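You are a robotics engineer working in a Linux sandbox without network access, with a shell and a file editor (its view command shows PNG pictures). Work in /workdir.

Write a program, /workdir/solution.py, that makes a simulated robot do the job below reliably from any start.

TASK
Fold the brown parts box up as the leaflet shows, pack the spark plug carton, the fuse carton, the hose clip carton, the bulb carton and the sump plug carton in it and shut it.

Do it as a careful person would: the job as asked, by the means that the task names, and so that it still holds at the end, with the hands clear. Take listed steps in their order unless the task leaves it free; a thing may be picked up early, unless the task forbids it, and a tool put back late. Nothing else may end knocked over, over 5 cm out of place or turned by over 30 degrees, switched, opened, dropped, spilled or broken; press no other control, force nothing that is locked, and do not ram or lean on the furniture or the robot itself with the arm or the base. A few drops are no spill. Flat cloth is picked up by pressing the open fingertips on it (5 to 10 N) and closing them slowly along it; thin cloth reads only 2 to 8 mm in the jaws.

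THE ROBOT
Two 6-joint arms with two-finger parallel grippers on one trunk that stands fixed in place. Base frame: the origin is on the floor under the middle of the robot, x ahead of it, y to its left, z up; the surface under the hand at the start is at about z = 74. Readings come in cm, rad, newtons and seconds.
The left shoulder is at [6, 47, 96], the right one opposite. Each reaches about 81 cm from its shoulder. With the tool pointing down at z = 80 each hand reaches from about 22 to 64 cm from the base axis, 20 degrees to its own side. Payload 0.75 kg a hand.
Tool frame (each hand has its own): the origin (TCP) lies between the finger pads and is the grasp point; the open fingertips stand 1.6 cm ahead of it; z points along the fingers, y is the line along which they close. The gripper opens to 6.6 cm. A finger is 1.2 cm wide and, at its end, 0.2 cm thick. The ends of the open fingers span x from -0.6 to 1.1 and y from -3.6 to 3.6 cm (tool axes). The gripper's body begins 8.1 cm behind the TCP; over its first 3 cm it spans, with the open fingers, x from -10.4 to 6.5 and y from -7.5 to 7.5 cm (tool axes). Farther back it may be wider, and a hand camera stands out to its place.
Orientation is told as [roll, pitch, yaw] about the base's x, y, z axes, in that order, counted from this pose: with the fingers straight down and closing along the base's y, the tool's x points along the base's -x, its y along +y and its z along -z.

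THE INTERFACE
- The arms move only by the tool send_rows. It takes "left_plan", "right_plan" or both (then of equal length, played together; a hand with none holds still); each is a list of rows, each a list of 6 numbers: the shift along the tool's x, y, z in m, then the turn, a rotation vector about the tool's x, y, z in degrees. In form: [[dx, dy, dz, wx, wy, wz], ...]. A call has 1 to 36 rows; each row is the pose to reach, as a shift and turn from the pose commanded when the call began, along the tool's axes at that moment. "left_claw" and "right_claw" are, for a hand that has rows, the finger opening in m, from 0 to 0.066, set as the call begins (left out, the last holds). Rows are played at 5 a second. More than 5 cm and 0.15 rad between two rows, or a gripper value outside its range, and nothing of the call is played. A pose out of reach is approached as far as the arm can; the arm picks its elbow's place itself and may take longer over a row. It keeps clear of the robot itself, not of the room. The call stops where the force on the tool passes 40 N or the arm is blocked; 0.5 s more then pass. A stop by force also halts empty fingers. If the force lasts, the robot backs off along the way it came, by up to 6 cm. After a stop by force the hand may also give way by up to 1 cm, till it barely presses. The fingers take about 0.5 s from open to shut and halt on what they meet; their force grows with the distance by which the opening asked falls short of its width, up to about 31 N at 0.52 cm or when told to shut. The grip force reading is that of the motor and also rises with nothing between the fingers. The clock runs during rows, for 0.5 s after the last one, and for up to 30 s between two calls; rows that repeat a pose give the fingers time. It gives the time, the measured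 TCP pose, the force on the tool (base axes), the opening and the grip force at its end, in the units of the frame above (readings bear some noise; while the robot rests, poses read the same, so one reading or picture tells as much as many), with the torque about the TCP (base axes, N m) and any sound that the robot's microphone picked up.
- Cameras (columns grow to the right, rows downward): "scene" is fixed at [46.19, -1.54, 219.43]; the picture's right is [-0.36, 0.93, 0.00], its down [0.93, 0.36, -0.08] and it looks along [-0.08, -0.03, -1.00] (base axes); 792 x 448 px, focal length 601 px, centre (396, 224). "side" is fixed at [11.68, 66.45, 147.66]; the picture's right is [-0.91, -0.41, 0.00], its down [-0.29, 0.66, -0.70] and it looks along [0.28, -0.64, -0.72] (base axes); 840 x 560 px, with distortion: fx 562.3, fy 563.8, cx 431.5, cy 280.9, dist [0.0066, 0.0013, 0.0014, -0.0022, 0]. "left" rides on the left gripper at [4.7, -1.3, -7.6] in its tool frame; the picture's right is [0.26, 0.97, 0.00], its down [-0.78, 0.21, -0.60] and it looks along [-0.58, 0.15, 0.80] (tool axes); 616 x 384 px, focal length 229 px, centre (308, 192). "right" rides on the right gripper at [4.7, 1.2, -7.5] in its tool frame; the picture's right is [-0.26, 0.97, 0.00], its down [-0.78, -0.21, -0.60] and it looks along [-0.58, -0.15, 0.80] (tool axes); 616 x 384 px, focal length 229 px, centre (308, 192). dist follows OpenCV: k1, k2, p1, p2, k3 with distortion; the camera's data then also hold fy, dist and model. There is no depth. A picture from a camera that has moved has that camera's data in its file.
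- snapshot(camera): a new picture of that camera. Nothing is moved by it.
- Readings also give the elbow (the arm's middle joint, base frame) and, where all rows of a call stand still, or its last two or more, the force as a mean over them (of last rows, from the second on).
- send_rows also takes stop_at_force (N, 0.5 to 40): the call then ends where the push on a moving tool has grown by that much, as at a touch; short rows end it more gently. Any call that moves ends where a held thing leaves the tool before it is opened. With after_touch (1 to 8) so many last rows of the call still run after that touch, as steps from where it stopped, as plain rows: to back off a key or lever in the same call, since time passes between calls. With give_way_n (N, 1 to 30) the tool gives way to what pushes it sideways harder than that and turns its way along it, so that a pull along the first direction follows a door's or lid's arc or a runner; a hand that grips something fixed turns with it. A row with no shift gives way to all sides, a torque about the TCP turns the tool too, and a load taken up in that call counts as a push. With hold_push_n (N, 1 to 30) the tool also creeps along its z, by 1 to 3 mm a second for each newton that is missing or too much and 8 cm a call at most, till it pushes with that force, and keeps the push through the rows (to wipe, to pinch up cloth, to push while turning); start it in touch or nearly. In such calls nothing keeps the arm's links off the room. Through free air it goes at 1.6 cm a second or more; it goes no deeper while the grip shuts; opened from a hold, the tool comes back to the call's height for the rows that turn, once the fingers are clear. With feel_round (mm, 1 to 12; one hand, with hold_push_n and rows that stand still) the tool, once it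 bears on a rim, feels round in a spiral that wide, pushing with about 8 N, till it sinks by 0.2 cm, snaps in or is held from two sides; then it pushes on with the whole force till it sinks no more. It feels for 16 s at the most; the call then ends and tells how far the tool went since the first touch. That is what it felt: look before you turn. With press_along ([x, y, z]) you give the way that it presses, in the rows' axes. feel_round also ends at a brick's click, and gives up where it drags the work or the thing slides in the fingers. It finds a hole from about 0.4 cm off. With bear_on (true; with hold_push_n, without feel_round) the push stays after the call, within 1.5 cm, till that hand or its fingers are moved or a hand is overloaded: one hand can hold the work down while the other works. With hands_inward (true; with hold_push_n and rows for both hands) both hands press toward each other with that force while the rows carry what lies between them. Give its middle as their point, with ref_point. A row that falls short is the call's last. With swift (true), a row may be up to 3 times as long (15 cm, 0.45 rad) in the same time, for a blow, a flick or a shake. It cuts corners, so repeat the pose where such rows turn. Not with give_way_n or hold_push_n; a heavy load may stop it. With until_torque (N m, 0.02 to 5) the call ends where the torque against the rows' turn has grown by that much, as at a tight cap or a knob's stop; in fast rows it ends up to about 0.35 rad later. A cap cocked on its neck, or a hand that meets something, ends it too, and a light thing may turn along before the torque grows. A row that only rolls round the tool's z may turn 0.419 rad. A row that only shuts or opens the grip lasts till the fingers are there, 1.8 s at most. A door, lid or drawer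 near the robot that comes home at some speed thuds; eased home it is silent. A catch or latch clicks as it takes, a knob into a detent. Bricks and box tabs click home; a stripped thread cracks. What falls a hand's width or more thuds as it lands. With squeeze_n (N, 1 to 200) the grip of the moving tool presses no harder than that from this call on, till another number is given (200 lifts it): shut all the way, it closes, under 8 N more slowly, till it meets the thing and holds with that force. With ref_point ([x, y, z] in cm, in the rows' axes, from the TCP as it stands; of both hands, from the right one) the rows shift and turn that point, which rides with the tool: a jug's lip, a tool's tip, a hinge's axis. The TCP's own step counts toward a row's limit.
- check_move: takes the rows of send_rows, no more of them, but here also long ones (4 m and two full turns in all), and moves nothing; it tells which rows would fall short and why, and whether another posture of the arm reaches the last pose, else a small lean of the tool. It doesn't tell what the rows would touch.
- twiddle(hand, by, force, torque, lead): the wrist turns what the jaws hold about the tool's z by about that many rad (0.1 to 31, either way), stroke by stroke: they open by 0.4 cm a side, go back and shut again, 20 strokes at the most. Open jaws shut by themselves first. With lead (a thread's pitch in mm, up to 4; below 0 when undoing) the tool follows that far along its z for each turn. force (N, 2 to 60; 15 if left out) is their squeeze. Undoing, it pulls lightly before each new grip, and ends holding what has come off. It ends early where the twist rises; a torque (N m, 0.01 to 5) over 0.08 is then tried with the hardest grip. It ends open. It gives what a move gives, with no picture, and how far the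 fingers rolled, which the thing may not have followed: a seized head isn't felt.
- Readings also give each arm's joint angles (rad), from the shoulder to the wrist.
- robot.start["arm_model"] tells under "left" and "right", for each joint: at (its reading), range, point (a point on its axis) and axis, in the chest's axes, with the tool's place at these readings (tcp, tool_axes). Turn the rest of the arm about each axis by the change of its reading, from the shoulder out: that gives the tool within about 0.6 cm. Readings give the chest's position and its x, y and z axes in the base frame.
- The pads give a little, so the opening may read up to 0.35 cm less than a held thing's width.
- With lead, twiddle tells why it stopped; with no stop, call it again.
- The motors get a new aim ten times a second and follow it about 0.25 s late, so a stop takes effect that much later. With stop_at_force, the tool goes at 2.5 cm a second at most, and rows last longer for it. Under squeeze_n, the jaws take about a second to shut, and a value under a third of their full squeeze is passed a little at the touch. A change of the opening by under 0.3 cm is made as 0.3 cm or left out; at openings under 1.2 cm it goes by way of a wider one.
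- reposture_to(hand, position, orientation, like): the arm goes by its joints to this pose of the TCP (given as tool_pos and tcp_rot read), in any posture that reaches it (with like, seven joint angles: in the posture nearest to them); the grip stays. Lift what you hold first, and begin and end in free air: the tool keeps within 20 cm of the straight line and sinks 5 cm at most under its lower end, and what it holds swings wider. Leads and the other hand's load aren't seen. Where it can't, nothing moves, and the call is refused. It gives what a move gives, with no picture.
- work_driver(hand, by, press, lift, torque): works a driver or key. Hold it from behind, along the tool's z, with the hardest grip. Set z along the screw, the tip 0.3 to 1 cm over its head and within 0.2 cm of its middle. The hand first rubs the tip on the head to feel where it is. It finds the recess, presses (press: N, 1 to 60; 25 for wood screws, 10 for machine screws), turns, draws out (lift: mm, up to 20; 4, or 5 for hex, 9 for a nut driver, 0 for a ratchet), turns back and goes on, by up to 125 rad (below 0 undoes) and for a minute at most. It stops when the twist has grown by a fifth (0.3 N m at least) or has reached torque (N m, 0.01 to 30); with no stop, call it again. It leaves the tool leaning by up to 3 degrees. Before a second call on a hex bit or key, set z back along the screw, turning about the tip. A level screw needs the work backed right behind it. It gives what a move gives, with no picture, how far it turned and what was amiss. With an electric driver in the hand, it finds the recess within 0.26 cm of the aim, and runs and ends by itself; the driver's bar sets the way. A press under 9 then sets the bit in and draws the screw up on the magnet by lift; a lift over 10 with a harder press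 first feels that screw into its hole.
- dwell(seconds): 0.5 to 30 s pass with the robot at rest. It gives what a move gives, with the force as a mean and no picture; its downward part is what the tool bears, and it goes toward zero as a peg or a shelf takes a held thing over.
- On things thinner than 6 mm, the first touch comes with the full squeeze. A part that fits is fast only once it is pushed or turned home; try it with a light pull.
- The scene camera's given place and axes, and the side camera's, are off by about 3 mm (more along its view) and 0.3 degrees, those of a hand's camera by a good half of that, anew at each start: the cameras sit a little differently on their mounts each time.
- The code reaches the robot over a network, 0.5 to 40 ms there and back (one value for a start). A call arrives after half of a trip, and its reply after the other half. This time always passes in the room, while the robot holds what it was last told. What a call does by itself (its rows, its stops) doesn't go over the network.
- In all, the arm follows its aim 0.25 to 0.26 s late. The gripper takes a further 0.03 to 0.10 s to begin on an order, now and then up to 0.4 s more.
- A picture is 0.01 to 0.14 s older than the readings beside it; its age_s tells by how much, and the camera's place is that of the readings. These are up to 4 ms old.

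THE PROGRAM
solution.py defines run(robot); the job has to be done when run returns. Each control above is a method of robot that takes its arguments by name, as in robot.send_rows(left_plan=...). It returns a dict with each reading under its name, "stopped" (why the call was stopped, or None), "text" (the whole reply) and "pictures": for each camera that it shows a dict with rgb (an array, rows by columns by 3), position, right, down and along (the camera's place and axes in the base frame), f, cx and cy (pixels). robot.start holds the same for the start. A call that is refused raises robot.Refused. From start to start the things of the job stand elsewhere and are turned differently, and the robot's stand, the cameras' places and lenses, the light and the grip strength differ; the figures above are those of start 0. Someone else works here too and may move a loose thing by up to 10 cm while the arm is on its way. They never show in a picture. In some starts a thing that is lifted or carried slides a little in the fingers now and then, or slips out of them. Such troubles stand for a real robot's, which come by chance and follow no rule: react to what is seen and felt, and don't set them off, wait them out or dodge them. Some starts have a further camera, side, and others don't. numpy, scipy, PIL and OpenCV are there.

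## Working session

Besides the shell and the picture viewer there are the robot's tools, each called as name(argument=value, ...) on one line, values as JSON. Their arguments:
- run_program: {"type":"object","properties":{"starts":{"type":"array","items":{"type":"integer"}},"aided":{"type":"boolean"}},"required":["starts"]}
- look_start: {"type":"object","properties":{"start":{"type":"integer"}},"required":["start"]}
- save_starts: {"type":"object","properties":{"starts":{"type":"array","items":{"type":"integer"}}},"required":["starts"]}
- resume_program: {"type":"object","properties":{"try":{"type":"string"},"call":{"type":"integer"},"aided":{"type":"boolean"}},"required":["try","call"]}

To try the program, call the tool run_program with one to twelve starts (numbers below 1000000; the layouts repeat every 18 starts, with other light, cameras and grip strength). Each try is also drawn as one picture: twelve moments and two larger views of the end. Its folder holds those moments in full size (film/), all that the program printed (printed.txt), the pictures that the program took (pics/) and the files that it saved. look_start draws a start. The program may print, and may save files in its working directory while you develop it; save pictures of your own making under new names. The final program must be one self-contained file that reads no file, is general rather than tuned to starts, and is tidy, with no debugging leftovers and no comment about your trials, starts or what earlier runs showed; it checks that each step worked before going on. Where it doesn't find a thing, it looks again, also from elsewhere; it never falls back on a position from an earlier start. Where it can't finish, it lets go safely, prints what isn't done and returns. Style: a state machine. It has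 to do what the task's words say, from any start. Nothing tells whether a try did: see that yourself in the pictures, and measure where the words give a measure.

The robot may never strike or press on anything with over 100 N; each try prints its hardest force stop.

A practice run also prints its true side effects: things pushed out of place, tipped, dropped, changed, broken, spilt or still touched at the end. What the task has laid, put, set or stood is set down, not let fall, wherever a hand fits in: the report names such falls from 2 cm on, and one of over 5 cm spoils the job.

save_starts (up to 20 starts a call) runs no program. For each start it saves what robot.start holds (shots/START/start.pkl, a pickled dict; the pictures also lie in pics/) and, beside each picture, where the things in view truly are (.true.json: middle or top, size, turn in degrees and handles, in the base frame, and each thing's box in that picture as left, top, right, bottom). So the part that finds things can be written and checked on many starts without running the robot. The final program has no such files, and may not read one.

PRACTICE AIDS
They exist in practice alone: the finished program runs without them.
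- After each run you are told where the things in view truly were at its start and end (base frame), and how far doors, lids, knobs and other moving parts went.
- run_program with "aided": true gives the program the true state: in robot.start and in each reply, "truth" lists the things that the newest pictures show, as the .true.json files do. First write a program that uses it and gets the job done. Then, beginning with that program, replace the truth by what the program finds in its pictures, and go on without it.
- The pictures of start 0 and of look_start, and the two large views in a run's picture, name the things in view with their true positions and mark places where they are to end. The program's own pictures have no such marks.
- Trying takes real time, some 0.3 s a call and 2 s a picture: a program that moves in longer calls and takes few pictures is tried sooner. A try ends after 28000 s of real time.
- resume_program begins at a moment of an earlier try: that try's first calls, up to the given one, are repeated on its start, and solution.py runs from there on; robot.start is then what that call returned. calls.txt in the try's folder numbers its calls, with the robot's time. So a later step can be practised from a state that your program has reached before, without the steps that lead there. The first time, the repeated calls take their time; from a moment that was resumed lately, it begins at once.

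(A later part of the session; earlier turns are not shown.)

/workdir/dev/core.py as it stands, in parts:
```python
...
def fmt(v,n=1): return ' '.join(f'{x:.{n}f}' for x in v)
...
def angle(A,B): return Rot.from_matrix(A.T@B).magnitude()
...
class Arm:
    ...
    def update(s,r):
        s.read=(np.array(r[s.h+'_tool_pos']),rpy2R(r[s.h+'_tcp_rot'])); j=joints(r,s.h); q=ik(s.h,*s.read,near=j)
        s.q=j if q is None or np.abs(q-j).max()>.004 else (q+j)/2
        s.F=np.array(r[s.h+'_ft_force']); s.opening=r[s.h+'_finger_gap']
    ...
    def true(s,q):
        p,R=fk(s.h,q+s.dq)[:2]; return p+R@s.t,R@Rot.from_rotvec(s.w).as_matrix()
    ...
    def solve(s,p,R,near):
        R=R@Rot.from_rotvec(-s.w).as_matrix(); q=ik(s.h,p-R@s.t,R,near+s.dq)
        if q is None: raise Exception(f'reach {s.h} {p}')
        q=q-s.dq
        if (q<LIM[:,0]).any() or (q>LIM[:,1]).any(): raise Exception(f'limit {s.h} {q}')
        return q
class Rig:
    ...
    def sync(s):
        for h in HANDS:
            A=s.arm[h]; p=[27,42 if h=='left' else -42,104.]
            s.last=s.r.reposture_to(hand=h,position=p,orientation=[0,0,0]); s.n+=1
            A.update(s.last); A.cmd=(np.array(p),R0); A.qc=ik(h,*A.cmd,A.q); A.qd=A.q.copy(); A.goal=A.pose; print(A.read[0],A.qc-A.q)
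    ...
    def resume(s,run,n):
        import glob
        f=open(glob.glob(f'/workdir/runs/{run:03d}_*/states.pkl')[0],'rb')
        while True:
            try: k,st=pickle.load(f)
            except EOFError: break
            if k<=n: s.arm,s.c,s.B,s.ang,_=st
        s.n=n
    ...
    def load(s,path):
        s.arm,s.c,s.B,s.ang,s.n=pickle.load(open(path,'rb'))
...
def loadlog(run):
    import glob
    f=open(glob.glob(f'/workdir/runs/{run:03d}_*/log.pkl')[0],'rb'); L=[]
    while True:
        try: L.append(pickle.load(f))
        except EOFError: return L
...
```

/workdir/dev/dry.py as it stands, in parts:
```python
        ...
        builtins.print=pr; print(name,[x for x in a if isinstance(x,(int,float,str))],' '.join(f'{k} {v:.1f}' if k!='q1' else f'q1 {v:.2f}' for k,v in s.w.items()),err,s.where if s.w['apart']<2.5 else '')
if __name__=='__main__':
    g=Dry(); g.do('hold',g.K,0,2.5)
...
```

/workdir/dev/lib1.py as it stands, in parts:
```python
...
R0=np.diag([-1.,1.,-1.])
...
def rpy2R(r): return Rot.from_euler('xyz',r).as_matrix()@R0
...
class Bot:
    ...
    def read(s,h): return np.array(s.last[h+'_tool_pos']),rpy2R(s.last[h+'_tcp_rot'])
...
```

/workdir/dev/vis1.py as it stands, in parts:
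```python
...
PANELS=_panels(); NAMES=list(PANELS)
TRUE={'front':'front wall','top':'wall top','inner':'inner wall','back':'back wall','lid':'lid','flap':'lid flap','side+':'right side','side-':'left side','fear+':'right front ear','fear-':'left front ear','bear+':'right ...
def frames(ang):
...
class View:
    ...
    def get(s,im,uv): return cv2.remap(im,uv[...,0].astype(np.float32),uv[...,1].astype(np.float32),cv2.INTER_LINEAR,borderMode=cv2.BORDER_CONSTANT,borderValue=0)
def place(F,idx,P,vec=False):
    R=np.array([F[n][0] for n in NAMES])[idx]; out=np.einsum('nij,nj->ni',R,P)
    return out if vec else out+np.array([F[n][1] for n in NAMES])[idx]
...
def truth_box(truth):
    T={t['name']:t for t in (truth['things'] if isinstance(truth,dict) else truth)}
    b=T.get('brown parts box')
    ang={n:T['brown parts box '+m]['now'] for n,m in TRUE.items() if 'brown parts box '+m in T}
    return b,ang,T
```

View /workdir/dev/v.png

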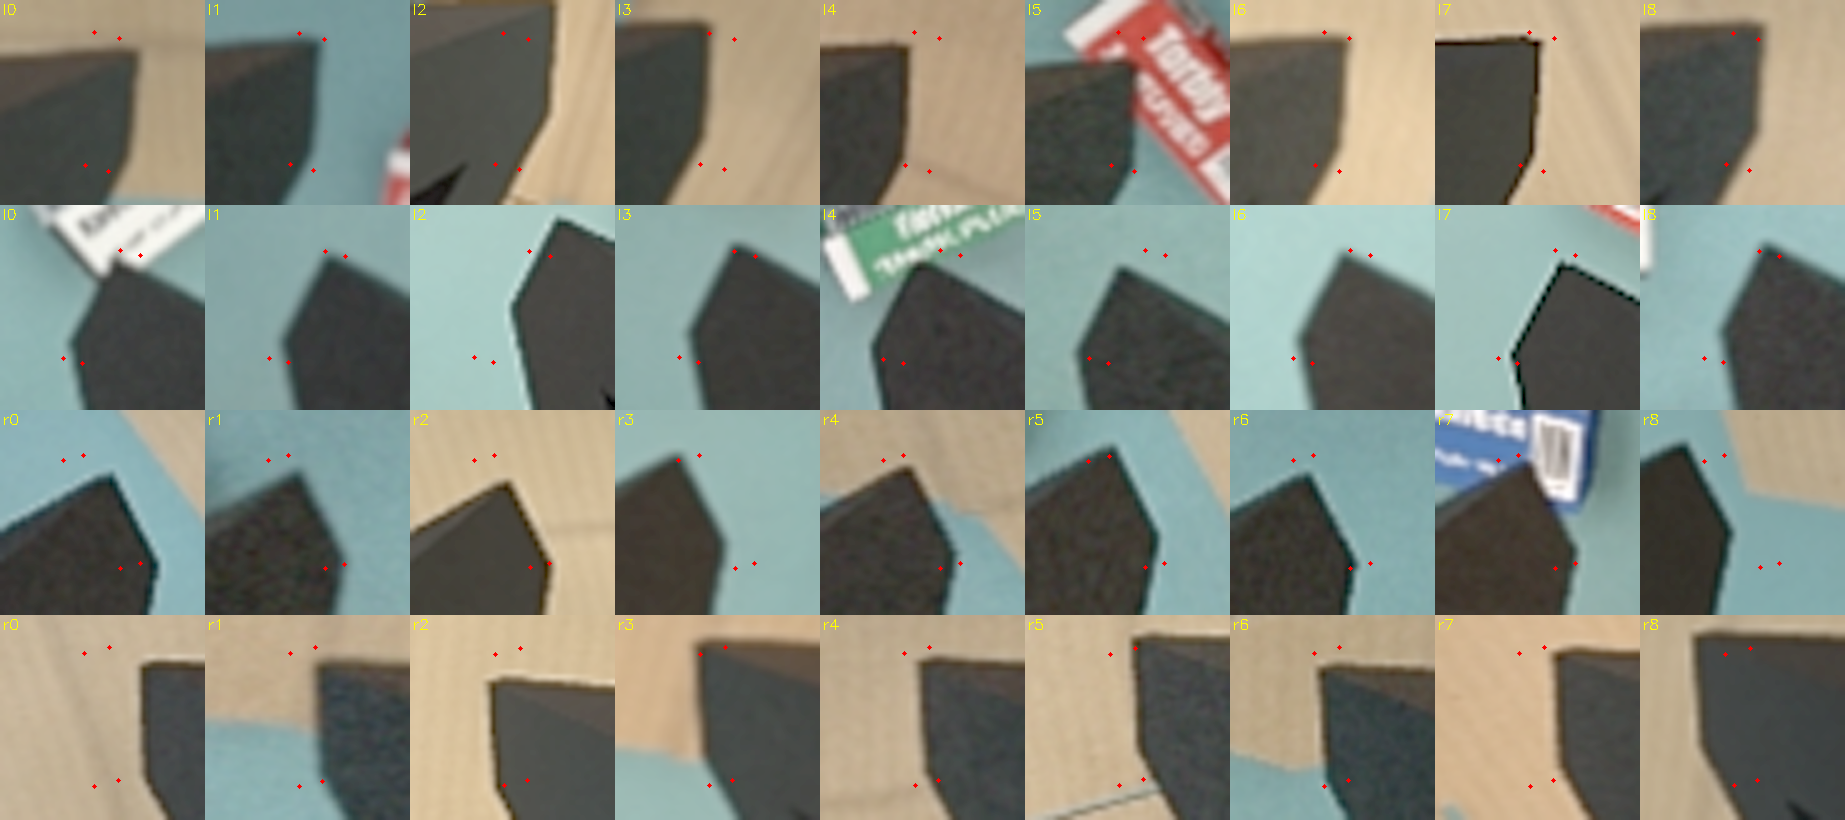

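```bash
mkdir -p /workdir/src; cd /workdir/src; cat > a_geometry.py <<'E'
"""Fold the parts box, pack the five cartons and shut the lid.

Lengths are in cm, forces in N, hinge and tool angles in degrees, joint angles in rad.
"""
import copy
import math
import re
from collections import namedtuple

import cv2
import numpy as np
from scipy.optimize import least_squares
from scipy.spatial import cKDTree
from scipy.spatial.transform import Rotation

TABLE = 74.0
HANDS = ('left', 'right')
X, Y, Z = np.eye(3)


class Trouble(Exception):
    """A step did not work out; it may be tried again."""


# ---------------------------------------------------------------- geometry

Pose = namedtuple('Pose', 'p R')


def vec(*values):
    return np.array(values, float)


def unit(v):
    return v / (np.linalg.norm(v, axis=-1, keepdims=True) + 1e-12)


def dot(a, b):
    return (a * b).sum(-1)


def cos(degrees):
    return math.cos(math.radians(degrees))


def sin(degrees):
    return math.sin(math.radians(degrees))


def wrap(rad):
    return (rad + math.pi) % (2 * math.pi) - math.pi


def rot(rotvec):
    """Rotation matrix of a rotation vector in rad."""
    return cv2.Rodrigues(np.asarray(rotvec, float))[0]


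def rotvec(R):
    return Rotation.from_matrix(R).as_rotvec()


def turn_between(a, b):
    return math.acos(np.clip((np.trace(a.T @ b) - 1) / 2, -1, 1))


def frame(z, x):
    """Right-handed axes with the given z, and x as near to the given one as can be."""
    z = unit(z)
    x = unit(x - z * (z @ x))
    return np.column_stack([x, np.cross(z, x), z])


def lean(degrees, toward):
    """Direction of fingers that point down while the gripper's body leans toward a side."""
    return -Z * cos(degrees) - unit(toward) * sin(degrees)


def grid(*spans, step):
    """Points that fill a block, given its (low, high) span along each axis."""
    axes = [np.linspace(low, high, int((high - low) / step) + 2) for low, high in spans]
    return np.stack(np.meshgrid(*axes), -1).reshape(-1, len(spans))


E
cat > b_vision.py <<'E'
# ---------------------------------------------------------------- pictures

class Picture:
    """A camera picture, the place it was taken from, and its pixels sorted by colour."""

    def __init__(self, data, pose=None, slack=(0.15, 0.4)):
        self.data = data
        axes = np.column_stack([data['right'], data['down'], data['along']])
        self.pose = pose or Pose(vec(*data['position']), Rotation.from_matrix(axes).as_matrix())
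        self.slack = slack  # how far off that place may be, in cm and degrees
        rgb = cv2.GaussianBlur(data['rgb'].astype(np.float32), (0, 0), 0.6)
        self.red_over_blue = rgb[..., 0] - rgb[..., 2]
        self.warmth = self.red_over_blue / (rgb.sum(2) + 40)
        self.light = np.log(rgb.mean(2) + 8)
        red, green, blue = np.moveaxis(np.log(rgb + 8), 2, 0)
        u, v = red - green, blue - green
        table = (u < -0.17) & (u > -0.7) & (abs(v + 0.2 * (u + 0.35)) < 0.13)
        card = (u > 0.07) & (u < 0.45) & (v < -0.14) & (v > -0.7) & (v < -0.9 * u)
        usual = np.median(self.light[table | card]) if (table | card).any() else 5.0
        black = (self.light < usual - 0.6) & (abs(u) < 0.28) & (abs(v) < 0.28)
        hand = cv2.morphologyEx(black.astype(np.uint8), cv2.MORPH_OPEN, np.ones((7, 7)))
        masks = {'table': table & (hand == 0), 'card': card & (hand == 0), 'dark': black,
                 'clear': cv2.dilate(hand, np.ones((7, 7))) == 0,
                 'green': (u < -0.3) & (v < -0.18), 'red': (u > 0.55) & (v > -0.35),
                 'yellow': (v < -0.75) & (u < 0.38), 'blue': (v > 0.3) & (u < -0.2),
                 'white': (abs(u) < 0.12) & (abs(v) < 0.13) & (self.light > usual + 0.1)}
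        self.mask = {name: mask.astype(np.float32) for name, mask in masks.items()}

    def project(self, points):
        seen = (points - self.pose.p) @ self.pose.R
        depth = np.maximum(seen[..., 2], 0.5)
        x, y = seen[..., 0] / depth, seen[..., 1] / depth
        data = self.data
        if 'dist' in data:
            k1, k2, p1, p2, k3 = data['dist']
            r = x * x + y * y
            gain = 1 + r * (k1 + r * (k2 + r * k3))
            x, y = (x * gain + 2 * p1 * x * y + p2 * (r + 2 * x * x),
                    y * gain + p1 * (r + 2 * y * y) + 2 * p2 * x * y)
        pixels = np.stack([x * data['f'] + data['cx'], y * data.get('fy', data['f']) + data['cy']], -1)
        return np.where(seen[..., 2:] > 1.5, pixels - 0.5, -1e3)

    def sample(self, image, pixels):
        """Values of an image, or of a named mask, at a two-dimensional array of pixels."""
        image = self.mask[image] if isinstance(image, str) else image
        return cv2.remap(image, pixels.astype(np.float32), None, cv2.INTER_LINEAR)

    def from_above(self, image, height=0.0):
        """The picture laid out on the map of the table."""
        return self.sample(image, self.project(MAP_POINTS + Z * height))

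    def edges(self, pixels, normals, reach):
        """Offsets along the normals, and there the steps from card to table and in brightness."""
        offsets = np.arange(-reach - 4, reach + 4.1, 0.5)
        line = pixels[:, None] + normals[:, None] * offsets[:, None]

        def profile(image):
            values = self.sample(image, line)
            return lambda shift: values[:, 8 + shift:len(offsets) - 8 + shift]

        warmth, colour, light, clear = map(profile, (self.warmth, self.red_over_blue, self.light, 'clear'))
        to_table = (warmth(-6) > 0.09) & (np.minimum(warmth(4), warmth(7)) < -0.035)
        return (offsets[8:-8], to_table * (colour(-2) - colour(2)) / 16,
                abs(light(-2) - light(2)) * (clear(0) > 0.99) / 0.16)


MAP_CELL = 0.5
MAP_X, MAP_Y = np.arange(0, 90, MAP_CELL), np.arange(-80, 80, MAP_CELL)
MAP_POINTS = np.stack(np.broadcast_arrays(MAP_X[:, None], MAP_Y, TABLE), -1)


def map_index(points):
    cells = np.round((points[..., :2] - [MAP_X[0], MAP_Y[0]]) / MAP_CELL).astype(int)
    return cells[..., 0].clip(0, len(MAP_X) - 1), cells[..., 1].clip(0, len(MAP_Y) - 1)


def disc(radius):
    size = 2 * round(radius / MAP_CELL) + 1
    return cv2.getStructuringElement(cv2.MORPH_ELLIPSE, (size, size))


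def fingertip_pixels(pictures, expected):
    """Where the open fingers' tip corners show in a hand camera's pictures."""
    light = np.max([picture.light for picture in pictures], 0)
    found = []
    for side, pixel in zip((-1, 1), expected):
        patch = cv2.getRectSubPix(light, (33, 33), tuple(map(float, pixel)))
        patch = np.exp(cv2.resize(patch, (165, 165), interpolation=cv2.INTER_CUBIC))
        finger, ground = np.percentile(patch, (6, 70))
        rows, columns = np.nonzero(patch < finger + 0.45 * (ground - finger))
        tip = np.argmax(-side * 0.5 * columns - 0.87 * rows)
        found.append(pixel + (vec(columns[tip], rows[tip]) - 82) / 5)
    return np.array(found)


# ---------------------------------------------------------------- the box

CARD = 0.3
Panel = namedtuple('Panel', 'parent pivot axis outline')


def blank_panels():
    """The flat blank in the box frame: x along the front wall, y from the front toward the lid."""
    def mirrored(corners):
        return [(-x, y) for x, y in reversed(corners)]

    def panel(parent, pivot, axis, corners):
        return Panel(parent, vec(*pivot, CARD / 2), axis, np.array(corners))

    panels = {}
    for name, parent, hinge, corners in (
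            ('floor', None, 0, [(10.17, -7.42), (10.17, 7.42)]),
            ('front', 'floor', -7.42, [(10.2, -12.72), (10.2, -7.42)]),
            ('top', 'front', -12.72, [(9.85, -13.4), (9.85, -12.72)]),
            ('inner', 'top', -13.4, [(9.62, -18.57), (9.85, -13.4)]),
            ('back', 'floor', 7.42, [(10.2, 7.42), (10.2, 12.69)]),
            ('lid', 'back', 12.69, [(9.75, 12.69), (9.75, 26.49)]),
            ('flap', 'lid', 26.49, [(9.2, 26.49), (8.05, 31.0)])):
        panels[name] = panel(parent, (0, hinge), np.sign(hinge) * X, corners + mirrored(corners))
    wall = [(10.17, -7.09), (15.48, -7.09), (15.48, 7.09), (10.17, 7.09)]
    ear = [(10.48, 7.09), (15.27, 7.09), (15.27, 11.15), (14.25, 13.08), (10.48, 13.08)]
    front_ear = [(x, -y) for x, y in reversed(ear)]
    wing = [(9.69, 13.25), (10.64, 13.5), (11.3, 13.95), (12.19, 14.85), (13.3, 16.5),
            (14.2, 18.2), (14.2, 24.15), (9.69, 25.95)]
    for side in (1, -1):
        for part, parent, pivot, axis, corners in (
                ('side', 'floor', (side * 10.17, 0), -side * Y, wall),
                ('front ear', sided('side', side), (0, -7.09), -X, front_ear),
                ('back ear', sided('side', side), (0, 7.09), X, ear),
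                ('wing', 'lid', (side * 9.69, 0), -side * Y, wing)):
            panels[sided(part, side)] = panel(parent, pivot, axis, corners if side > 0 else mirrored(corners))
    return panels


def sided(part, side):
    return ('near ' if side > 0 else 'far ') + part


def carried_by(hinge, name):
    return name is not None and (name == hinge or carried_by(hinge, PANELS[name].parent))


def rim_samples():
    """Points along all panels' rims: the panel's number, the point, and the way the rim runs."""
    samples = []
    for number, (name, panel) in enumerate(PANELS.items()):
        for a, b in zip(panel.outline, np.roll(panel.outline, -1, 0)):
            count = int(np.linalg.norm(b - a) / 0.5)
            for x, y in (a + (b - a) * (k + 0.5) / count for k in range(count)):
                if not (name == 'inner' and y < -18.5 and 3.6 < abs(x) < 7.6):  # the tabs stand out there
                    samples.append((number, (x, y, CARD / 2), (*unit(b - a), 0)))
    return [np.array(column) for column in zip(*samples)]


def half_planes(outline):
    along = unit(np.roll(outline, -1, 0) - outline)
    out = np.column_stack([along[:, 1], -along[:, 0]])
    return np.resize(np.column_stack([out, -dot(out, outline)]), (8, 3))


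PANELS = blank_panels()
HINGES = list(PANELS)[1:]
CARRIES = np.array([[carried_by(hinge, name) for hinge in HINGES] for name in PANELS])
RIM_PANEL, RIM_POINT, RIM_ALONG = rim_samples()
BOUNDS = np.array([half_planes(panel.outline) for panel in PANELS.values()])
Contour = namedtuple('Contour', 'panel point pixel normal free')


class Box:
    """Where the box lies and how far its hinges are folded.

    The box frame is mirrored if need be, so that its x always points to the robot.
    """

    def __init__(self, centre, yaw):
        self.centre, self.yaw = centre, yaw
        self.mirror = -1 if math.cos(yaw) > 0 else 1
        self.angle = dict.fromkeys(HINGES, 0.0)

    @property
    def axes(self):
        return rot(Z * self.yaw) * [self.mirror, 1, 1]

    def world(self, points):
        return self.centre + np.asarray(points, float) @ self.axes.T

    def local(self, points):
        return (points - self.centre) @ self.axes

    def frames(self):
        """Turns and shifts that take each panel from the flat blank into the room."""
        frames = {'floor': (self.axes, self.centre)}
        for name in HINGES:
            panel = PANELS[name]
            (R, t), fold = frames[panel.parent], rot(panel.axis * math.radians(self.angle[name]))
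            frames[name] = R @ fold, t + R @ (panel.pivot - fold @ panel.pivot)
        return [np.array(column) for column in zip(*frames.values())]

    def surface(self):
        """Points all over the card."""
        flat = grid((-15.4, 15.4), (-18.5, 30.9), step=0.4)
        within = (BOUNDS @ np.column_stack([flat, np.ones(len(flat))]).T).max(1) <= 0
        flat = np.column_stack([flat, np.full(len(flat), CARD / 2)])
        return np.vstack([flat[inside] @ R.T + t for inside, R, t in zip(within, *self.frames())])

    def shadow(self, eye):
        """The panels' outlines as they fall on the table when seen from a point."""
        for panel, R, t in zip(PANELS.values(), *self.frames()):
            rays = np.insert(panel.outline, 2, CARD / 2, 1) @ R.T + t - eye
            yield eye + rays * (TABLE - eye[2]) / rays[:, 2:]

    def contour(self, picture):
        """The rims that show against the room (free) or against card well behind them."""
        (R, t), eye = self.frames(), picture.pose.p
        point = np.einsum('nij,nj->ni', R[RIM_PANEL], RIM_POINT) + t[RIM_PANEL]
        shown = np.flatnonzero(picture.sample('clear', picture.project(point)[None])[0] > 0)
        panel, point = RIM_PANEL[shown], point[shown]
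        along = np.einsum('nij,nj->ni', R[panel], RIM_ALONG[shown])
        face = R[panel][:, :, 2]
        across = unit(np.cross(along, point - eye))
        across *= np.sign(dot(across, np.cross(along, face)) * self.mirror)[:, None]
        point += face * np.sign(dot(across, face))[:, None] * 0.3 * CARD
        origin = np.einsum('pji,pj->pi', R, eye - t)[:, None]

        def depth_behind(targets):
            rays = (targets - eye) @ R
            with np.errstate(all='ignore'):
                ratio = (CARD / 2 - origin[..., 2]) / rays[..., 2]
                spot = origin + rays * ratio[..., None]
                spot[..., 2] = 1
                hit = (ratio > 0) & ((spot @ BOUNDS.transpose(0, 2, 1)).max(2) <= 0)
            hit[panel, np.arange(len(panel))] = False
            return (np.where(hit, ratio, np.inf).min(0) - 1) * np.linalg.norm(targets - eye, axis=1)

        behind = np.minimum(depth_behind(point + 0.2 * across), depth_behind(point + 0.38 * across))
        keep = (depth_behind(point) > -0.6) & (behind > 1.2)
        pixel = picture.project(point)
        normal = unit(picture.project(point + 0.05 * along) - pixel)[:, ::-1] * [1, -1]
        normal *= np.sign(dot(normal, picture.project(point + 0.05 * across) - pixel))[:, None]
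        return Contour(panel[keep], point[keep], pixel[keep], normal[keep], np.isinf(behind[keep]))

    def search(self, picture, yaws):
        """Find the box anywhere on the table, by its silhouette at its present folds."""
        seen = picture.from_above('card') - picture.from_above('table')
        outlines = [points[:, :2] - self.centre[:2] for points in self.shadow(picture.pose.p)]
        radius, best = 72, (0,)
        seen = np.pad(seen, radius)
        allowed = (abs(MAP_X - 42) < 22)[:, None] & (abs(MAP_Y) < 32)
        for yaw in yaws:
            shape = np.zeros((2 * radius + 1,) * 2, np.float32)
            for outline in outlines:
                cells = outline @ rot(Z * (yaw - self.yaw))[:2, :2].T / MAP_CELL + radius
                cv2.fillConvexPoly(shape, np.round(cells[:, ::-1]).astype(np.int32), 1)
            shape = 2 * shape - cv2.dilate(shape, disc(3))
            score = cv2.matchTemplate(seen, shape, cv2.TM_CCORR) * allowed / abs(shape).sum()
            best = max(best, (score.max(), yaw, score.argmax()))
        if best[0] < 0.45:
            return False
        self.centre, self.yaw = MAP_POINTS.reshape(-1, 3)[best[2]].copy(), best[1]
        return True

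    def evidence(self, pictures):
        """How well the pictures bear out the present pose and folds, in rim samples."""
        total = 0.0
        for picture in pictures:
            rim = self.contour(picture)
            if len(rim.pixel):
                _, to_table, shade = picture.edges(rim.pixel, rim.normal, 1.5)
                inside = picture.sample('table', (rim.pixel - 3 * rim.normal)[None])[0]
                outside = picture.sample('card', (rim.pixel + 3 * rim.normal)[None])[0]
                edge = np.maximum(to_table, shade).max(1).clip(0, 1)
                total += np.sum(edge - 0.4 - inside - 0.6 * outside * rim.free)
        return total

    def scan(self, pictures, hinge, low, high):
        """Find a hinge's angle within a range; tell by how much it beats any rival angle."""
        angles = np.arange(low, high + 1, 3.0)
        guess, scores = self.angle[hinge], []
        for self.angle[hinge] in angles:
            scores.append(self.evidence(pictures) - 0.02 * abs(self.angle[hinge] - guess))
        self.angle[hinge] = best = angles[np.argmax(scores)]
        return max(scores) - np.max(scores, where=abs(angles - best) > 14, initial=min(scores))

    def fit(self, pictures, loose=(), ignore=(), shift=(0.6, 2.0), reaches=(12, 8, 5, 4, 3)):
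        """Refine pose, folds and the cameras' places on the rims; tell the share of rims matched.

        The loose hinges may turn freely; what the ignored ones carry is left out.
        """
        leeway = np.concatenate(
            [[shift[0], shift[0], math.radians(shift[1])],
             [math.radians(8 if hinge in loose else 1.5 if self.angle[hinge] else 0.05) for hinge in HINGES]]
            + [np.repeat([each.slack[0], math.radians(each.slack[1])], 3) for each in pictures])
        used = ~CARRIES[:, [HINGES.index(hinge) for hinge in ignore]].any(1)
        moved, first = np.zeros(len(leeway)), 3 + len(HINGES)
        for reach in reaches:
            rows, errors, weights, count = [np.zeros((0, len(leeway)))], [[]], [[]], 0
            for k, picture in enumerate(pictures):
                rim = self.contour(picture)
                rim = Contour(*(column[used[rim.panel]] for column in rim))
                if len(rim.pixel):
                    error, weight = rim_offsets(picture, rim, reach)
                    own, camera = self.slopes(picture, rim)
                    rows.append(np.zeros((len(error), len(leeway))))
                    rows[-1][:, :first], rows[-1][:, first + 6 * k:first + 6 * k + 6] = own, camera
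                    errors.append(error)
                    weights.append(weight)
                    count += len(error)
            slope, error, weight = np.vstack(rows), np.concatenate(errors), np.concatenate(weights)
            step, scale = np.zeros(len(leeway)), max(0.7, reach / 6)
            for _ in range(4):
                trust = weight / (scale ** 2 + (error - slope @ step) ** 2) / 4
                step = np.linalg.solve(slope.T @ (slope * trust[:, None]) + np.diag(leeway ** -2),
                                       slope.T @ (trust * error) - moved / leeway ** 2)
            moved += step
            self.centre, self.yaw = self.centre + vec(*step[:2], 0), self.yaw + step[2]
            for hinge, change in zip(HINGES, np.degrees(step[3:first])):
                self.angle[hinge] += change if hinge in loose or self.angle[hinge] else 0
            for picture, change in zip(pictures, step[first:].reshape(-1, 6)):
                picture.pose = Pose(picture.pose.p + change[:3], rot(change[3:]) @ picture.pose.R)
        return np.sum((weight > 0) & (abs(error - slope @ step) < 1.5)) / (count + 20)

    def slopes(self, picture, rim):
        """How each rim sample moves across its edge with pose and folds, and with the camera."""
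        pull = np.stack([dot(picture.project(rim.point + 0.01 * axis) - rim.pixel, rim.normal) / 0.01
                         for axis in (X, Y, Z)], 1)
        R, t = self.frames()
        columns = [pull[:, 0], pull[:, 1], np.cross(rim.point - self.centre, pull)[:, 2]]
        for k, hinge in enumerate(HINGES):
            pivot, axis = R[k + 1] @ PANELS[hinge].pivot + t[k + 1], R[k + 1] @ PANELS[hinge].axis
            columns.append(np.cross(rim.point - pivot, pull) @ axis * self.mirror * CARRIES[rim.panel, k])
        return np.column_stack(columns), -np.hstack([pull, np.cross(rim.point - picture.pose.p, pull)])


def rim_offsets(picture, rim, reach):
    """How far, in pixels, the picture's edges lie from the model's rims, and their weights."""
    offsets, to_table, shade = picture.edges(rim.pixel, rim.normal, reach)
    edge = np.where(rim.free[:, None], to_table, shade * (reach <= 5))
    peaks = (edge > 0.5) & (edge >= np.roll(edge, 1, 1)) & (edge >= np.roll(edge, -1, 1))
    best = np.argmax(peaks * np.sqrt(abs(edge)) * np.exp(-(offsets / reach) ** 2), 1)[:, None]
    around = np.take_along_axis(edge, (best + np.arange(-2, 3)).clip(0, len(offsets) - 1), 1).clip(0) ** 2
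    error = offsets[best[:, 0]] + 0.5 * (around @ np.arange(-2, 3)) / (around.sum(1) + 1e-9)
    return error, peaks.any(1) * np.where(rim.free, 1.0, 0.3)


# ---------------------------------------------------------------- the cartons

CARTONS = {'spark plug': ('green', (9.0, 2.3, 2.3)), 'fuse': ('red', (7.0, 2.8, 2.0)),
           'hose clip': ('white', (6.5, 3.4, 2.4)), 'bulb': ('yellow', (6.0, 3.4, 2.2)),
           'sump plug': ('blue', (5.5, 4.0, 2.2))}


def cuboid_edges():
    """Points along a cube's edges, with the normals of the two faces that meet there."""
    samples = [(a * np.roll(Y, k) + b * np.roll(Z, k) + along * np.roll(X, k), a * np.roll(Y, k), b * np.roll(Z, k))
               for k in range(3) for a in (-1, 1) for b in (-1, 1) for along in np.linspace(-0.8, 0.8, 7)]
    return [np.array(column) for column in zip(*samples)]


EDGE_POINT, EDGE_FACE_A, EDGE_FACE_B = cuboid_edges()


class Carton:
    """One carton: size is along the axes of its pose, length first and height last."""

    def __init__(self, name):
        self.name, self.colour, self.size = name, CARTONS[name][0], vec(*CARTONS[name][1])
        self.pose = None

    def points(self, pose=None):
        pose = pose or self.pose
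        return pose.p + grid(*zip(-self.size / 2, self.size / 2), step=0.4) @ pose.R.T

    def outline_match(self, picture, centres, axes, margin):
        """For many poses, the share of the silhouette with ground outside it and none inside."""
        eye = np.einsum('nji,nj->ni', axes, picture.pose.p - centres)[:, None]
        point = EDGE_POINT * self.size / 2
        on_outline = dot(eye - point, EDGE_FACE_A) * dot(eye - point, EDGE_FACE_B) < 0
        across = unit(np.cross(np.cross(EDGE_FACE_A, EDGE_FACE_B), eye - point))
        across *= margin * np.sign(dot(across, EDGE_FACE_A + EDGE_FACE_B))[..., None]
        ground = picture.mask['table'] + picture.mask['card']
        outside, inside = (picture.sample(ground, picture.project(centres[:, None] + each @ axes.transpose(0, 2, 1)))
                           for each in (point + across, point - across))
        return dot(outside - inside, on_outline) / on_outline.sum(1)

    def fit(self, picture, pose, shift, turn, normal=Z):
        """The best pose within a shift and a turn in the plane across a normal, and its match."""
        plane = frame(normal, pose.R[:, 0])
        pixel = np.linalg.norm(pose.p - picture.pose.p) / picture.data['f']
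        while True:
            steps = grid((-1, 1), (-1, 1), (-1, 1), step=0.3) * [shift, shift, math.radians(turn)]
            centres = pose.p + steps[:, :2] @ plane[:, :2].T
            axes = Rotation.from_rotvec(steps[:, 2:] * normal).as_matrix() @ pose.R
            margin = max(0.12, 1.3 * pixel, 0.35 * shift)
            match = sum(self.outline_match(picture, centres, axes, margin * k) for k in (0.7, 1.4)) / 2
            near_best = np.flatnonzero(match > match.max() - 0.01)
            best = near_best[np.argmin(np.linalg.norm(steps[near_best] - steps[near_best].mean(0), axis=1))]
            pose = Pose(centres[best], axes[best])
            if shift < 0.25:
                return pose, match[best] * self.colour_match(picture, pose)
            shift, turn = shift * 0.4, turn * 0.4

    def colour_match(self, picture, pose):
        pixels = picture.project(pose.p + (self.points(pose) - pose.p) * 0.8)[None]
        share = {colour: picture.sample(colour, pixels).mean() for colour, _ in CARTONS.values()}
        own = share.pop(self.colour)
        share.pop('white', None)
        return float(np.clip(own / 0.15 - sum(share.values()) / 0.1, 0, 1))

    def search(self, picture, near=None, floor=0.0):
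        """Find the carton lying on any long face, anywhere or within 13 cm of a point."""
        colour = cv2.blur(picture.from_above(self.colour, 2), (5, 5))
        ground = cv2.blur(picture.from_above('table', 2) + picture.from_above('card', 2), (25, 25))
        promise = colour * (ground > (0.55 if self.colour == 'white' else 0.3)) * ground
        if near is not None:
            promise *= np.linalg.norm(MAP_POINTS[..., :2] - near[:2], axis=2) < 13
        flat, found = vec(*CARTONS[self.name][1]), [(0.0, self.size, None)]
        for _ in range(4):
            spot = MAP_POINTS.reshape(-1, 3)[promise.argmax()]
            if promise.max() < 0.08 or max(match for match, _, _ in found) > 0.75:
                break
            promise *= np.linalg.norm(MAP_POINTS - spot, axis=2) > 5
            for self.size, doubt in ((flat, 0), (flat[[0, 2, 1]], 0.12)):
                for yaw in (0, 60, 120):
                    guess = Pose(spot + Z * (floor + self.size[2] / 2), rot(Z * math.radians(yaw)))
                    pose, match = self.fit(picture, guess, 2.2, 35)
                    found.append((match - doubt, self.size, pose))
        match, size, pose = max(found, key=lambda each: each[0])
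        self.size, self.pose = (size, pose) if match > 0.45 else (found[0][1], self.pose)
        return match > 0.45


E
cat > /workdir/dev/build.py <<'E'
import glob,sys
src=''.join(open(f).read() for f in sorted(glob.glob('/workdir/src/[a-y]_*.py')))
open('/workdir/dev/sol.py','w').write(src)
E
cd /workdir/dev; python build.py; cat > t.py <<'E'
from sol import *
import pickle,json,time
from core import fmt
tips={h:[] for h in HANDS}
from lib1 import rpy2R
for n in range(18):
    st=pickle.load(open(f'/workdir/shots/{n}/start.pkl','rb')); T={}
    for cam in st['pictures']:
        for t in json.load(open(f'/workdir/shots/{n}/pics/000_{cam}.true.json'))['things']: T[t['name']]=t
    t0=time.time(); P=Picture(st['pictures']['scene'],slack=(.02,.01)); b=Box(vec(40,0,TABLE),math.pi); ok=b.search(P,np.radians(np.arange(0,360,3))); b=Box(b.centre,b.yaw); q=b.fit([P],shift=(2,4)); t1=time.time()
    tb=T['brown parts box']; e=b.centre[:2]-tb['centre'][:2]; o=f"{n} {ok} {q:.2f} {fmt(e)} {math.degrees(wrap(b.yaw-math.radians(tb['yaw']))):.1f} |"
    for name in CARTONS:
        c=Carton(name); t=T.get(name+' carton')
        if c.search(P): o+=f" {fmt(c.pose.p[:2]-t['centre'][:2]-e)} {(math.degrees(math.atan2(c.pose.R[1,0],c.pose.R[0,0]))-t['yaw']+90)%180-90:.0f}{'S' if c.size[1]<c.size[2] else ''} |" if t else ' FALSE |'
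        else: o+=' - |'
    print(o,'%.1f %.1f'%(t1-t0,time.time()-t1))
    for h in HANDS:
        P=Picture(st['pictures'][h]); p=np.array(st[h+'_tool_pos']); R=rpy2R(st[h+'_tcp_rot']); ex=P.project(p+np.array([[-.35,-3.3,1.6],[-.35,3.3,1.6]])@R.T); tips[h].append((fingertip_pixels([P],ex)-ex).ravel())
for h in HANDS: a=np.array(tips[h]); print(h,np.median(a,0),a.mean(0),a.std(0),'spacing',np.round(a[:,2]-a[:,0],1))
E
python t.py
```

```text
0 True 0.82 -0.1 0.4 -0.1 | - | 0.2 0.2 -6 | -0.0 0.3 0 | 0.2 0.4 3 | -0.2 -0.2 1 | 0.4 3.7
1 True 0.80 0.1 -0.3 -0.2 | -0.0 0.1 1 | -0.1 0.1 -1 | -0.0 0.0 0 | 0.1 0.1 -1 | -0.0 0.0 -4 | 0.4 3.8
2 True 0.80 0.3 0.3 -0.0 | -0.2 0.3 -2 | - | 17.6 -40.2 45 | 0.9 -0.2 7 | 0.3 -0.2 0 | 0.5 5.4
3 True 0.85 -0.0 -0.7 -0.1 | - | -0.2 -0.1 3 | -0.2 -0.1 -1 | -0.1 -0.3 1 | 0.3 -0.1 2 | 0.5 5.4
4 True 0.80 0.7 0.3 -0.1 | -0.1 0.1 1 | -0.1 0.1 2 | -0.0 0.2 1 | 0.2 -0.1 3 | 0.1 -0.1 -2 | 0.4 3.4
5 True 0.87 0.5 0.3 0.4 | 0.1 0.1 -0 | -0.2 -0.0 4 | -0.7 -52.0 -36 | 0.2 -0.2 -6 | - | 0.4 4.4
6 True 0.85 -0.2 -0.2 0.0 | -0.0 0.2 6 | -0.3 -0.1 5 | -4.7 37.0 -85 | -0.1 0.2 8 | 0.3 -0.2 2 | 0.4 4.4
7 True 0.78 -0.4 0.3 -0.1 | 0.4 0.4 0 | - | 0.4 0.2 -0 | -0.2 -0.6 3 | - | 0.4 3.0
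8 True 0.83 0.2 -0.9 0.1 | - | -0.4 0.0 -1 | 21.3 -55.0 -36 | 0.5 -0.1 2 | 0.3 0.1 1 | 0.4 4.7
9 True 0.89 0.2 -0.3 0.4 | 0.0 -0.1 -0 | 0.1 -0.1 -2 | -0.1 -0.1 1 | -0.1 0.1 1 | -0.2 -0.1 0 | 0.5 3.1
10 True 0.86 -0.2 -0.4 0.0 | 0.1 0.1 -1 | -2.1 -2.5 -81 | 0.1 0.2 1 | 0.1 -0.1 1 | 0.1 -0.2 4 | 0.4 3.1
11 True 0.71 -0.5 0.0 0.2 | 0.1 0.3 -1 | 0.5 0.2 -7 | 21.9 -58.5 -82 | - | 0.0 -0.2 1 | 0.4 5.0
12 True 0.83 0.0 0.2 0.2 | - | - | 13.2 -41.1 -63 | -0.3 -0.1 -0 | -0.1 -0.1 -2 | 0.5 4.0
13 True 0.82 0.3 -0.1 0.4 | 0.0 0.4 -4 | -0.3 0.0 -4 | 50.4 -31.9 76 | -0.0 0.1 -1 | 0.0 -0.1 1 | 0.4 5.3
14 True 0.56 -0.1 0.3 -0.1 | 0.0 0.4 -0 | 0.3 0.3 -0 | -0.1 0.3 1 | -0.2 0.0 7 | 0.1 -0.2 1 | 0.4 3.4
15 True 0.88 0.5 -1.0 -0.0 | 0.0 -0.0 -0 | -0.1 0.1 -5 | 22.8 -71.7 34 | 0.2 -0.1 -1 | 0.1 -0.1 -1 | 0.4 4.9
16 True 0.59 -0.2 -0.1 0.2 | -0.1 0.3 0 | -0.1 0.3 9 | 0.0 0.2 2 | 0.1 0.4 -5 | 0.1 -0.1 3 | 0.4 4.4
17 True 0.83 -0.4 -0.5 -0.7 | 0.0 0.2 1 | 0.2 -0.0 -6 | -1.6 28.6 -33 | - | -0.2 -0.3 1 | 0.4 5.8
left [  0.9 -16.4   7.3 -16.4] [  1.56 -16.4    7.47 -16.4 ] [3.58 0.   2.88 0.  ] spacing [ 0.8  8.2  3.8 10.2  7.6  4.4  5.6 11.   6.4  3.6  4.4  3.4  7.   7.   1.2  5.8  9.2  6.8]
right [ -7.9 -16.4   0.1 -16.4] [ -8.17 -16.4   -0.6  -16.4 ] [4.35 0.   5.05 0.  ] spacing [13.4 10.6  4.6  9.2  9.   9.4 10.2  1.4  7.  10.   5.6  9.   8.6 11.4  1.4  4.6  8.   2.8]
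```

```bash
cd /workdir/dev; sed -i 's/\[\[-.35,-3.3,1.6\],\[-.35,3.3,1.6\]\]/[[.85,-3.3,1.6],[.85,3.3,1.6]]/; s/for name in CARTONS:/for name in []:/; s/    print(o,/    0 and print(o,/' t.py; python t.py; cat > t2.py <<'E'
import sol,core,pickle,glob,time,math,sys,numpy as np,cv2
from sol import *
from core import fmt,loadlog,truth_box
from lib1 import rpy2R
NM={'front':'front','top':'top','inner':'inner','back':'back','lid':'lid','flap':'flap'}
for s,g in (('+',1),('-',-1)):
    for a,b in (('side','side'),('fear','front ear'),('bear','back ear'),('wing','wing')): NM[a+s]=sided(b,g)
def state(run,n):
    f=open(glob.glob(f'/workdir/runs/{run:03d}_*/states.pkl')[0],'rb'); out=None
    while True:
        try: k,st=pickle.load(f)
        except EOFError: return out
        if out is None or k<=n: out=st
def case(run,n):
    L=loadlog(run); l=[l for l in L if l['n']==n][0]; _,c,B,ang,_=state(run,n); ang=dict(ang); b,a,T=truth_box(l['truth']); ang.update(a)
    box=Box(c.copy(),math.atan2(B[1,0],B[0,0])); box.angle.update({NM[k]:v for k,v in ang.items() if abs(v)>.5})
    h=l['cam']; P=Picture(l['pic']); p0=np.array(l['state'][h+'_tool_pos']); R0=rpy2R(l['state'][h+'_tcp_rot']); p,R=l['pose'][h]; D=R@R0.T
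    P.pose=Pose(p+D@(P.pose.p-p0),D@P.pose.R); return box,P,b
if __name__=='__main__':
  ims=[]
  for run,n,hs in [(28,110,['fear-']),(19,72,['fear+']),(27,115,['fear-']),(27,102,['side+']),(25,101,['side+']),(28,135,['side-']),(26,142,['side-']),(28,151,['fear-']),(28,161,['fear+']),(19,157,['fear-']),(28,183,['front']),(28,199,['front','inner']),(30,199,['front','inner']),(35,239,['top','inner']),(36,245,['bear+']),(36,254,['bear-']),(38,283,['wing+']),(38,291,['wing+']),(38,311,['wing-']),(38,319,['wing-']),(48,309,['wing-']),(38,338,['flap']),(38,346,['flap']),(39,339,['flap']),(50,341,['flap']),(51,332,['flap']),(51,340,['flap']),(51,367,['back']),(51,370,['back']),(51,389,['lid']),(51,397,['lid']),(50,398,['lid']),(48,390,['lid'])]:
    box,P,b=case(run,n); hs=[NM[h] for h in hs]; true={h:box.angle[h] for h in hs}; t0=time.time()
    for h in hs: box.angle[h]+=12
    box.fit([P],ignore=hs,reaches=(12,8,4)); m=[box.scan([P],h,max(-6,true[h]-50),min(true[h]+45,150)) for h in hs]; s=[box.angle[h] for h in hs]; q=box.fit([P],loose=hs,reaches=(5,4,3))
    print(run,n,' '.join(f'{h} {true[h]:.0f}->{a:.0f}->{box.angle[h]:.0f} m{mm:.0f}' for h,a,mm in zip(hs,s,m)),'q%.2f'%q,b and fmt(box.centre[:2]-b['centre'][:2]),'%.1fs'%(time.time()-t0),'<<<<' if max(abs(box.angle[h]-true[h]) for h in hs)>4 else '')
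    im=(255*(P.data['rgb'][...,::-1]/255.)**.7).astype(np.uint8); r=box.contour(P)
    for u,f in zip(r.pixel,r.free): cv2.circle(im,tuple(int(round(x)) for x in u),1,(0,0,255) if f else (255,0,0),-1)
    cv2.putText(im,f'{run}/{n}',(4,16),0,.55,(0,255,255),2)
    if max(abs(box.angle[h]-true[h]) for h in hs)>4: ims.append(im)
  ims=(ims+[im*0]*9)[:9]; cv2.imwrite('v.png',np.vstack([np.hstack(ims[i:i+3]) for i in (0,3,6)]))
E
python t2.py
```

```text
left [-0.8 -0.2 -0.2 -0.5] [-0.19 -1.34 -1.72 -4.26] [3.8  4.66 6.18 7.28] spacing [-14.2   1.2   0.4   4.8  -2.4  -8.6  -0.6   6.6   0.   -4.2  -2.2   8.6   0.8 -14.4  -3.6  -3.8   3.2   0.8]
right [1.3 1.3 1.7 0. ] [-0.21 -0.19  0.68 -0.39] [6.05 5.87 6.16 3.49] spacing [  5.4   3.6  -4.    4.2   1.6  20.2 -12.2  -5.6   2.    3.8  -0.4   3.6   1.8   4.   -5.4  -2.8   1.4  -5.2]
28 110 far front ear 24->27->24 m21 q0.69 0.0 0.1 0.1s 
19 72 near front ear 12->12->11 m8 q0.77 -0.0 0.0 0.1s 
27 115 far front ear 0->42->39 m2 q0.16 -0.6 0.2 0.1s <<<<
27 102 near side 36->-6->-5 m4 q0.17 -0.8 0.2 0.1s <<<<
25 101 near side 93->100->101 m43 q0.50 -0.3 0.0 0.1s <<<<
28 135 far side 91->92->91 m55 q0.78 0.1 0.1 0.2s 
26 142 far side 94->98->94 m91 q0.70 0.1 0.0 0.2s 
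28 151 far front ear 88->89->90 m8 q0.73 -0.0 0.2 0.1s 
28 161 near front ear 88->89->88 m10 q0.60 -0.2 0.0 0.1s 
19 157 far front ear 80->81->81 m8 q0.82 0.1 0.2 0.1s 
28 183 front 6->6->5 m33 q0.46 0.1 0.0 0.0s 
28 199 front 46->41->47 m52 inner 24->36->23 m63 q0.58 -0.0 0.1 0.2s 
30 199 front 40->33->40 m58 inner 46->56->47 m67 q0.66 -0.0 0.0 0.2s 
35 239 top 78->28->30 m1 inner 101->111->112 m1 q0.74 -0.1 0.1 0.3s <<<<
36 245 near back ear 97->98->97 m5 q0.76 0.1 0.0 0.2s 
36 254 far back ear 96->97->97 m10 q0.83 0.0 -0.0 0.1s 
38 283 near wing 24->24->25 m23 q0.68 0.4 0.0 0.1s 
38 291 near wing 98->99->100 m15 q0.84 0.1 0.0 0.1s 
38 311 far wing 8->9->7 m14 q0.69 0.1 -0.1 0.0s 
38 319 far wing 103->101->102 m15 q0.85 0.2 -0.0 0.1s 
48 309 far wing 87->94->94 m20 q0.66 0.5 0.0 0.1s <<<<
38 338 flap 8->51->51 m7 q0.28 0.6 -1.5 0.0s <<<<
38 346 flap 8->6->8 m7 q0.71 0.0 0.0 0.0s 
39 339 flap 103->104->103 m20 q0.82 0.1 0.0 0.1s 
50 341 flap 91->98->97 m19 q0.76 0.1 -0.3 0.1s <<<<
51 332 flap 20->21->21 m11 q0.65 0.1 0.1 0.1s 
51 340 flap 77->75->75 m37 q0.73 0.1 0.1 0.1s 
51 367 back 44->45->47 m7 q0.47 0.1 0.1 0.1s 
51 370 back 44->36->36 m10 q0.60 0.0 0.1 0.1s <<<<
51 389 lid 84->70->69 m9 q0.80 -0.3 0.1 0.1s <<<<
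51 397 lid 93->106->107 m0 q0.85 -0.2 0.1 0.1s <<<<
50 398 lid 55->95->95 m2 q0.34 -0.2 -0.1 0.1s <<<<
48 390 lid 69->82->82 m4 q0.51 -0.5 0.2 0.1s <<<<
```

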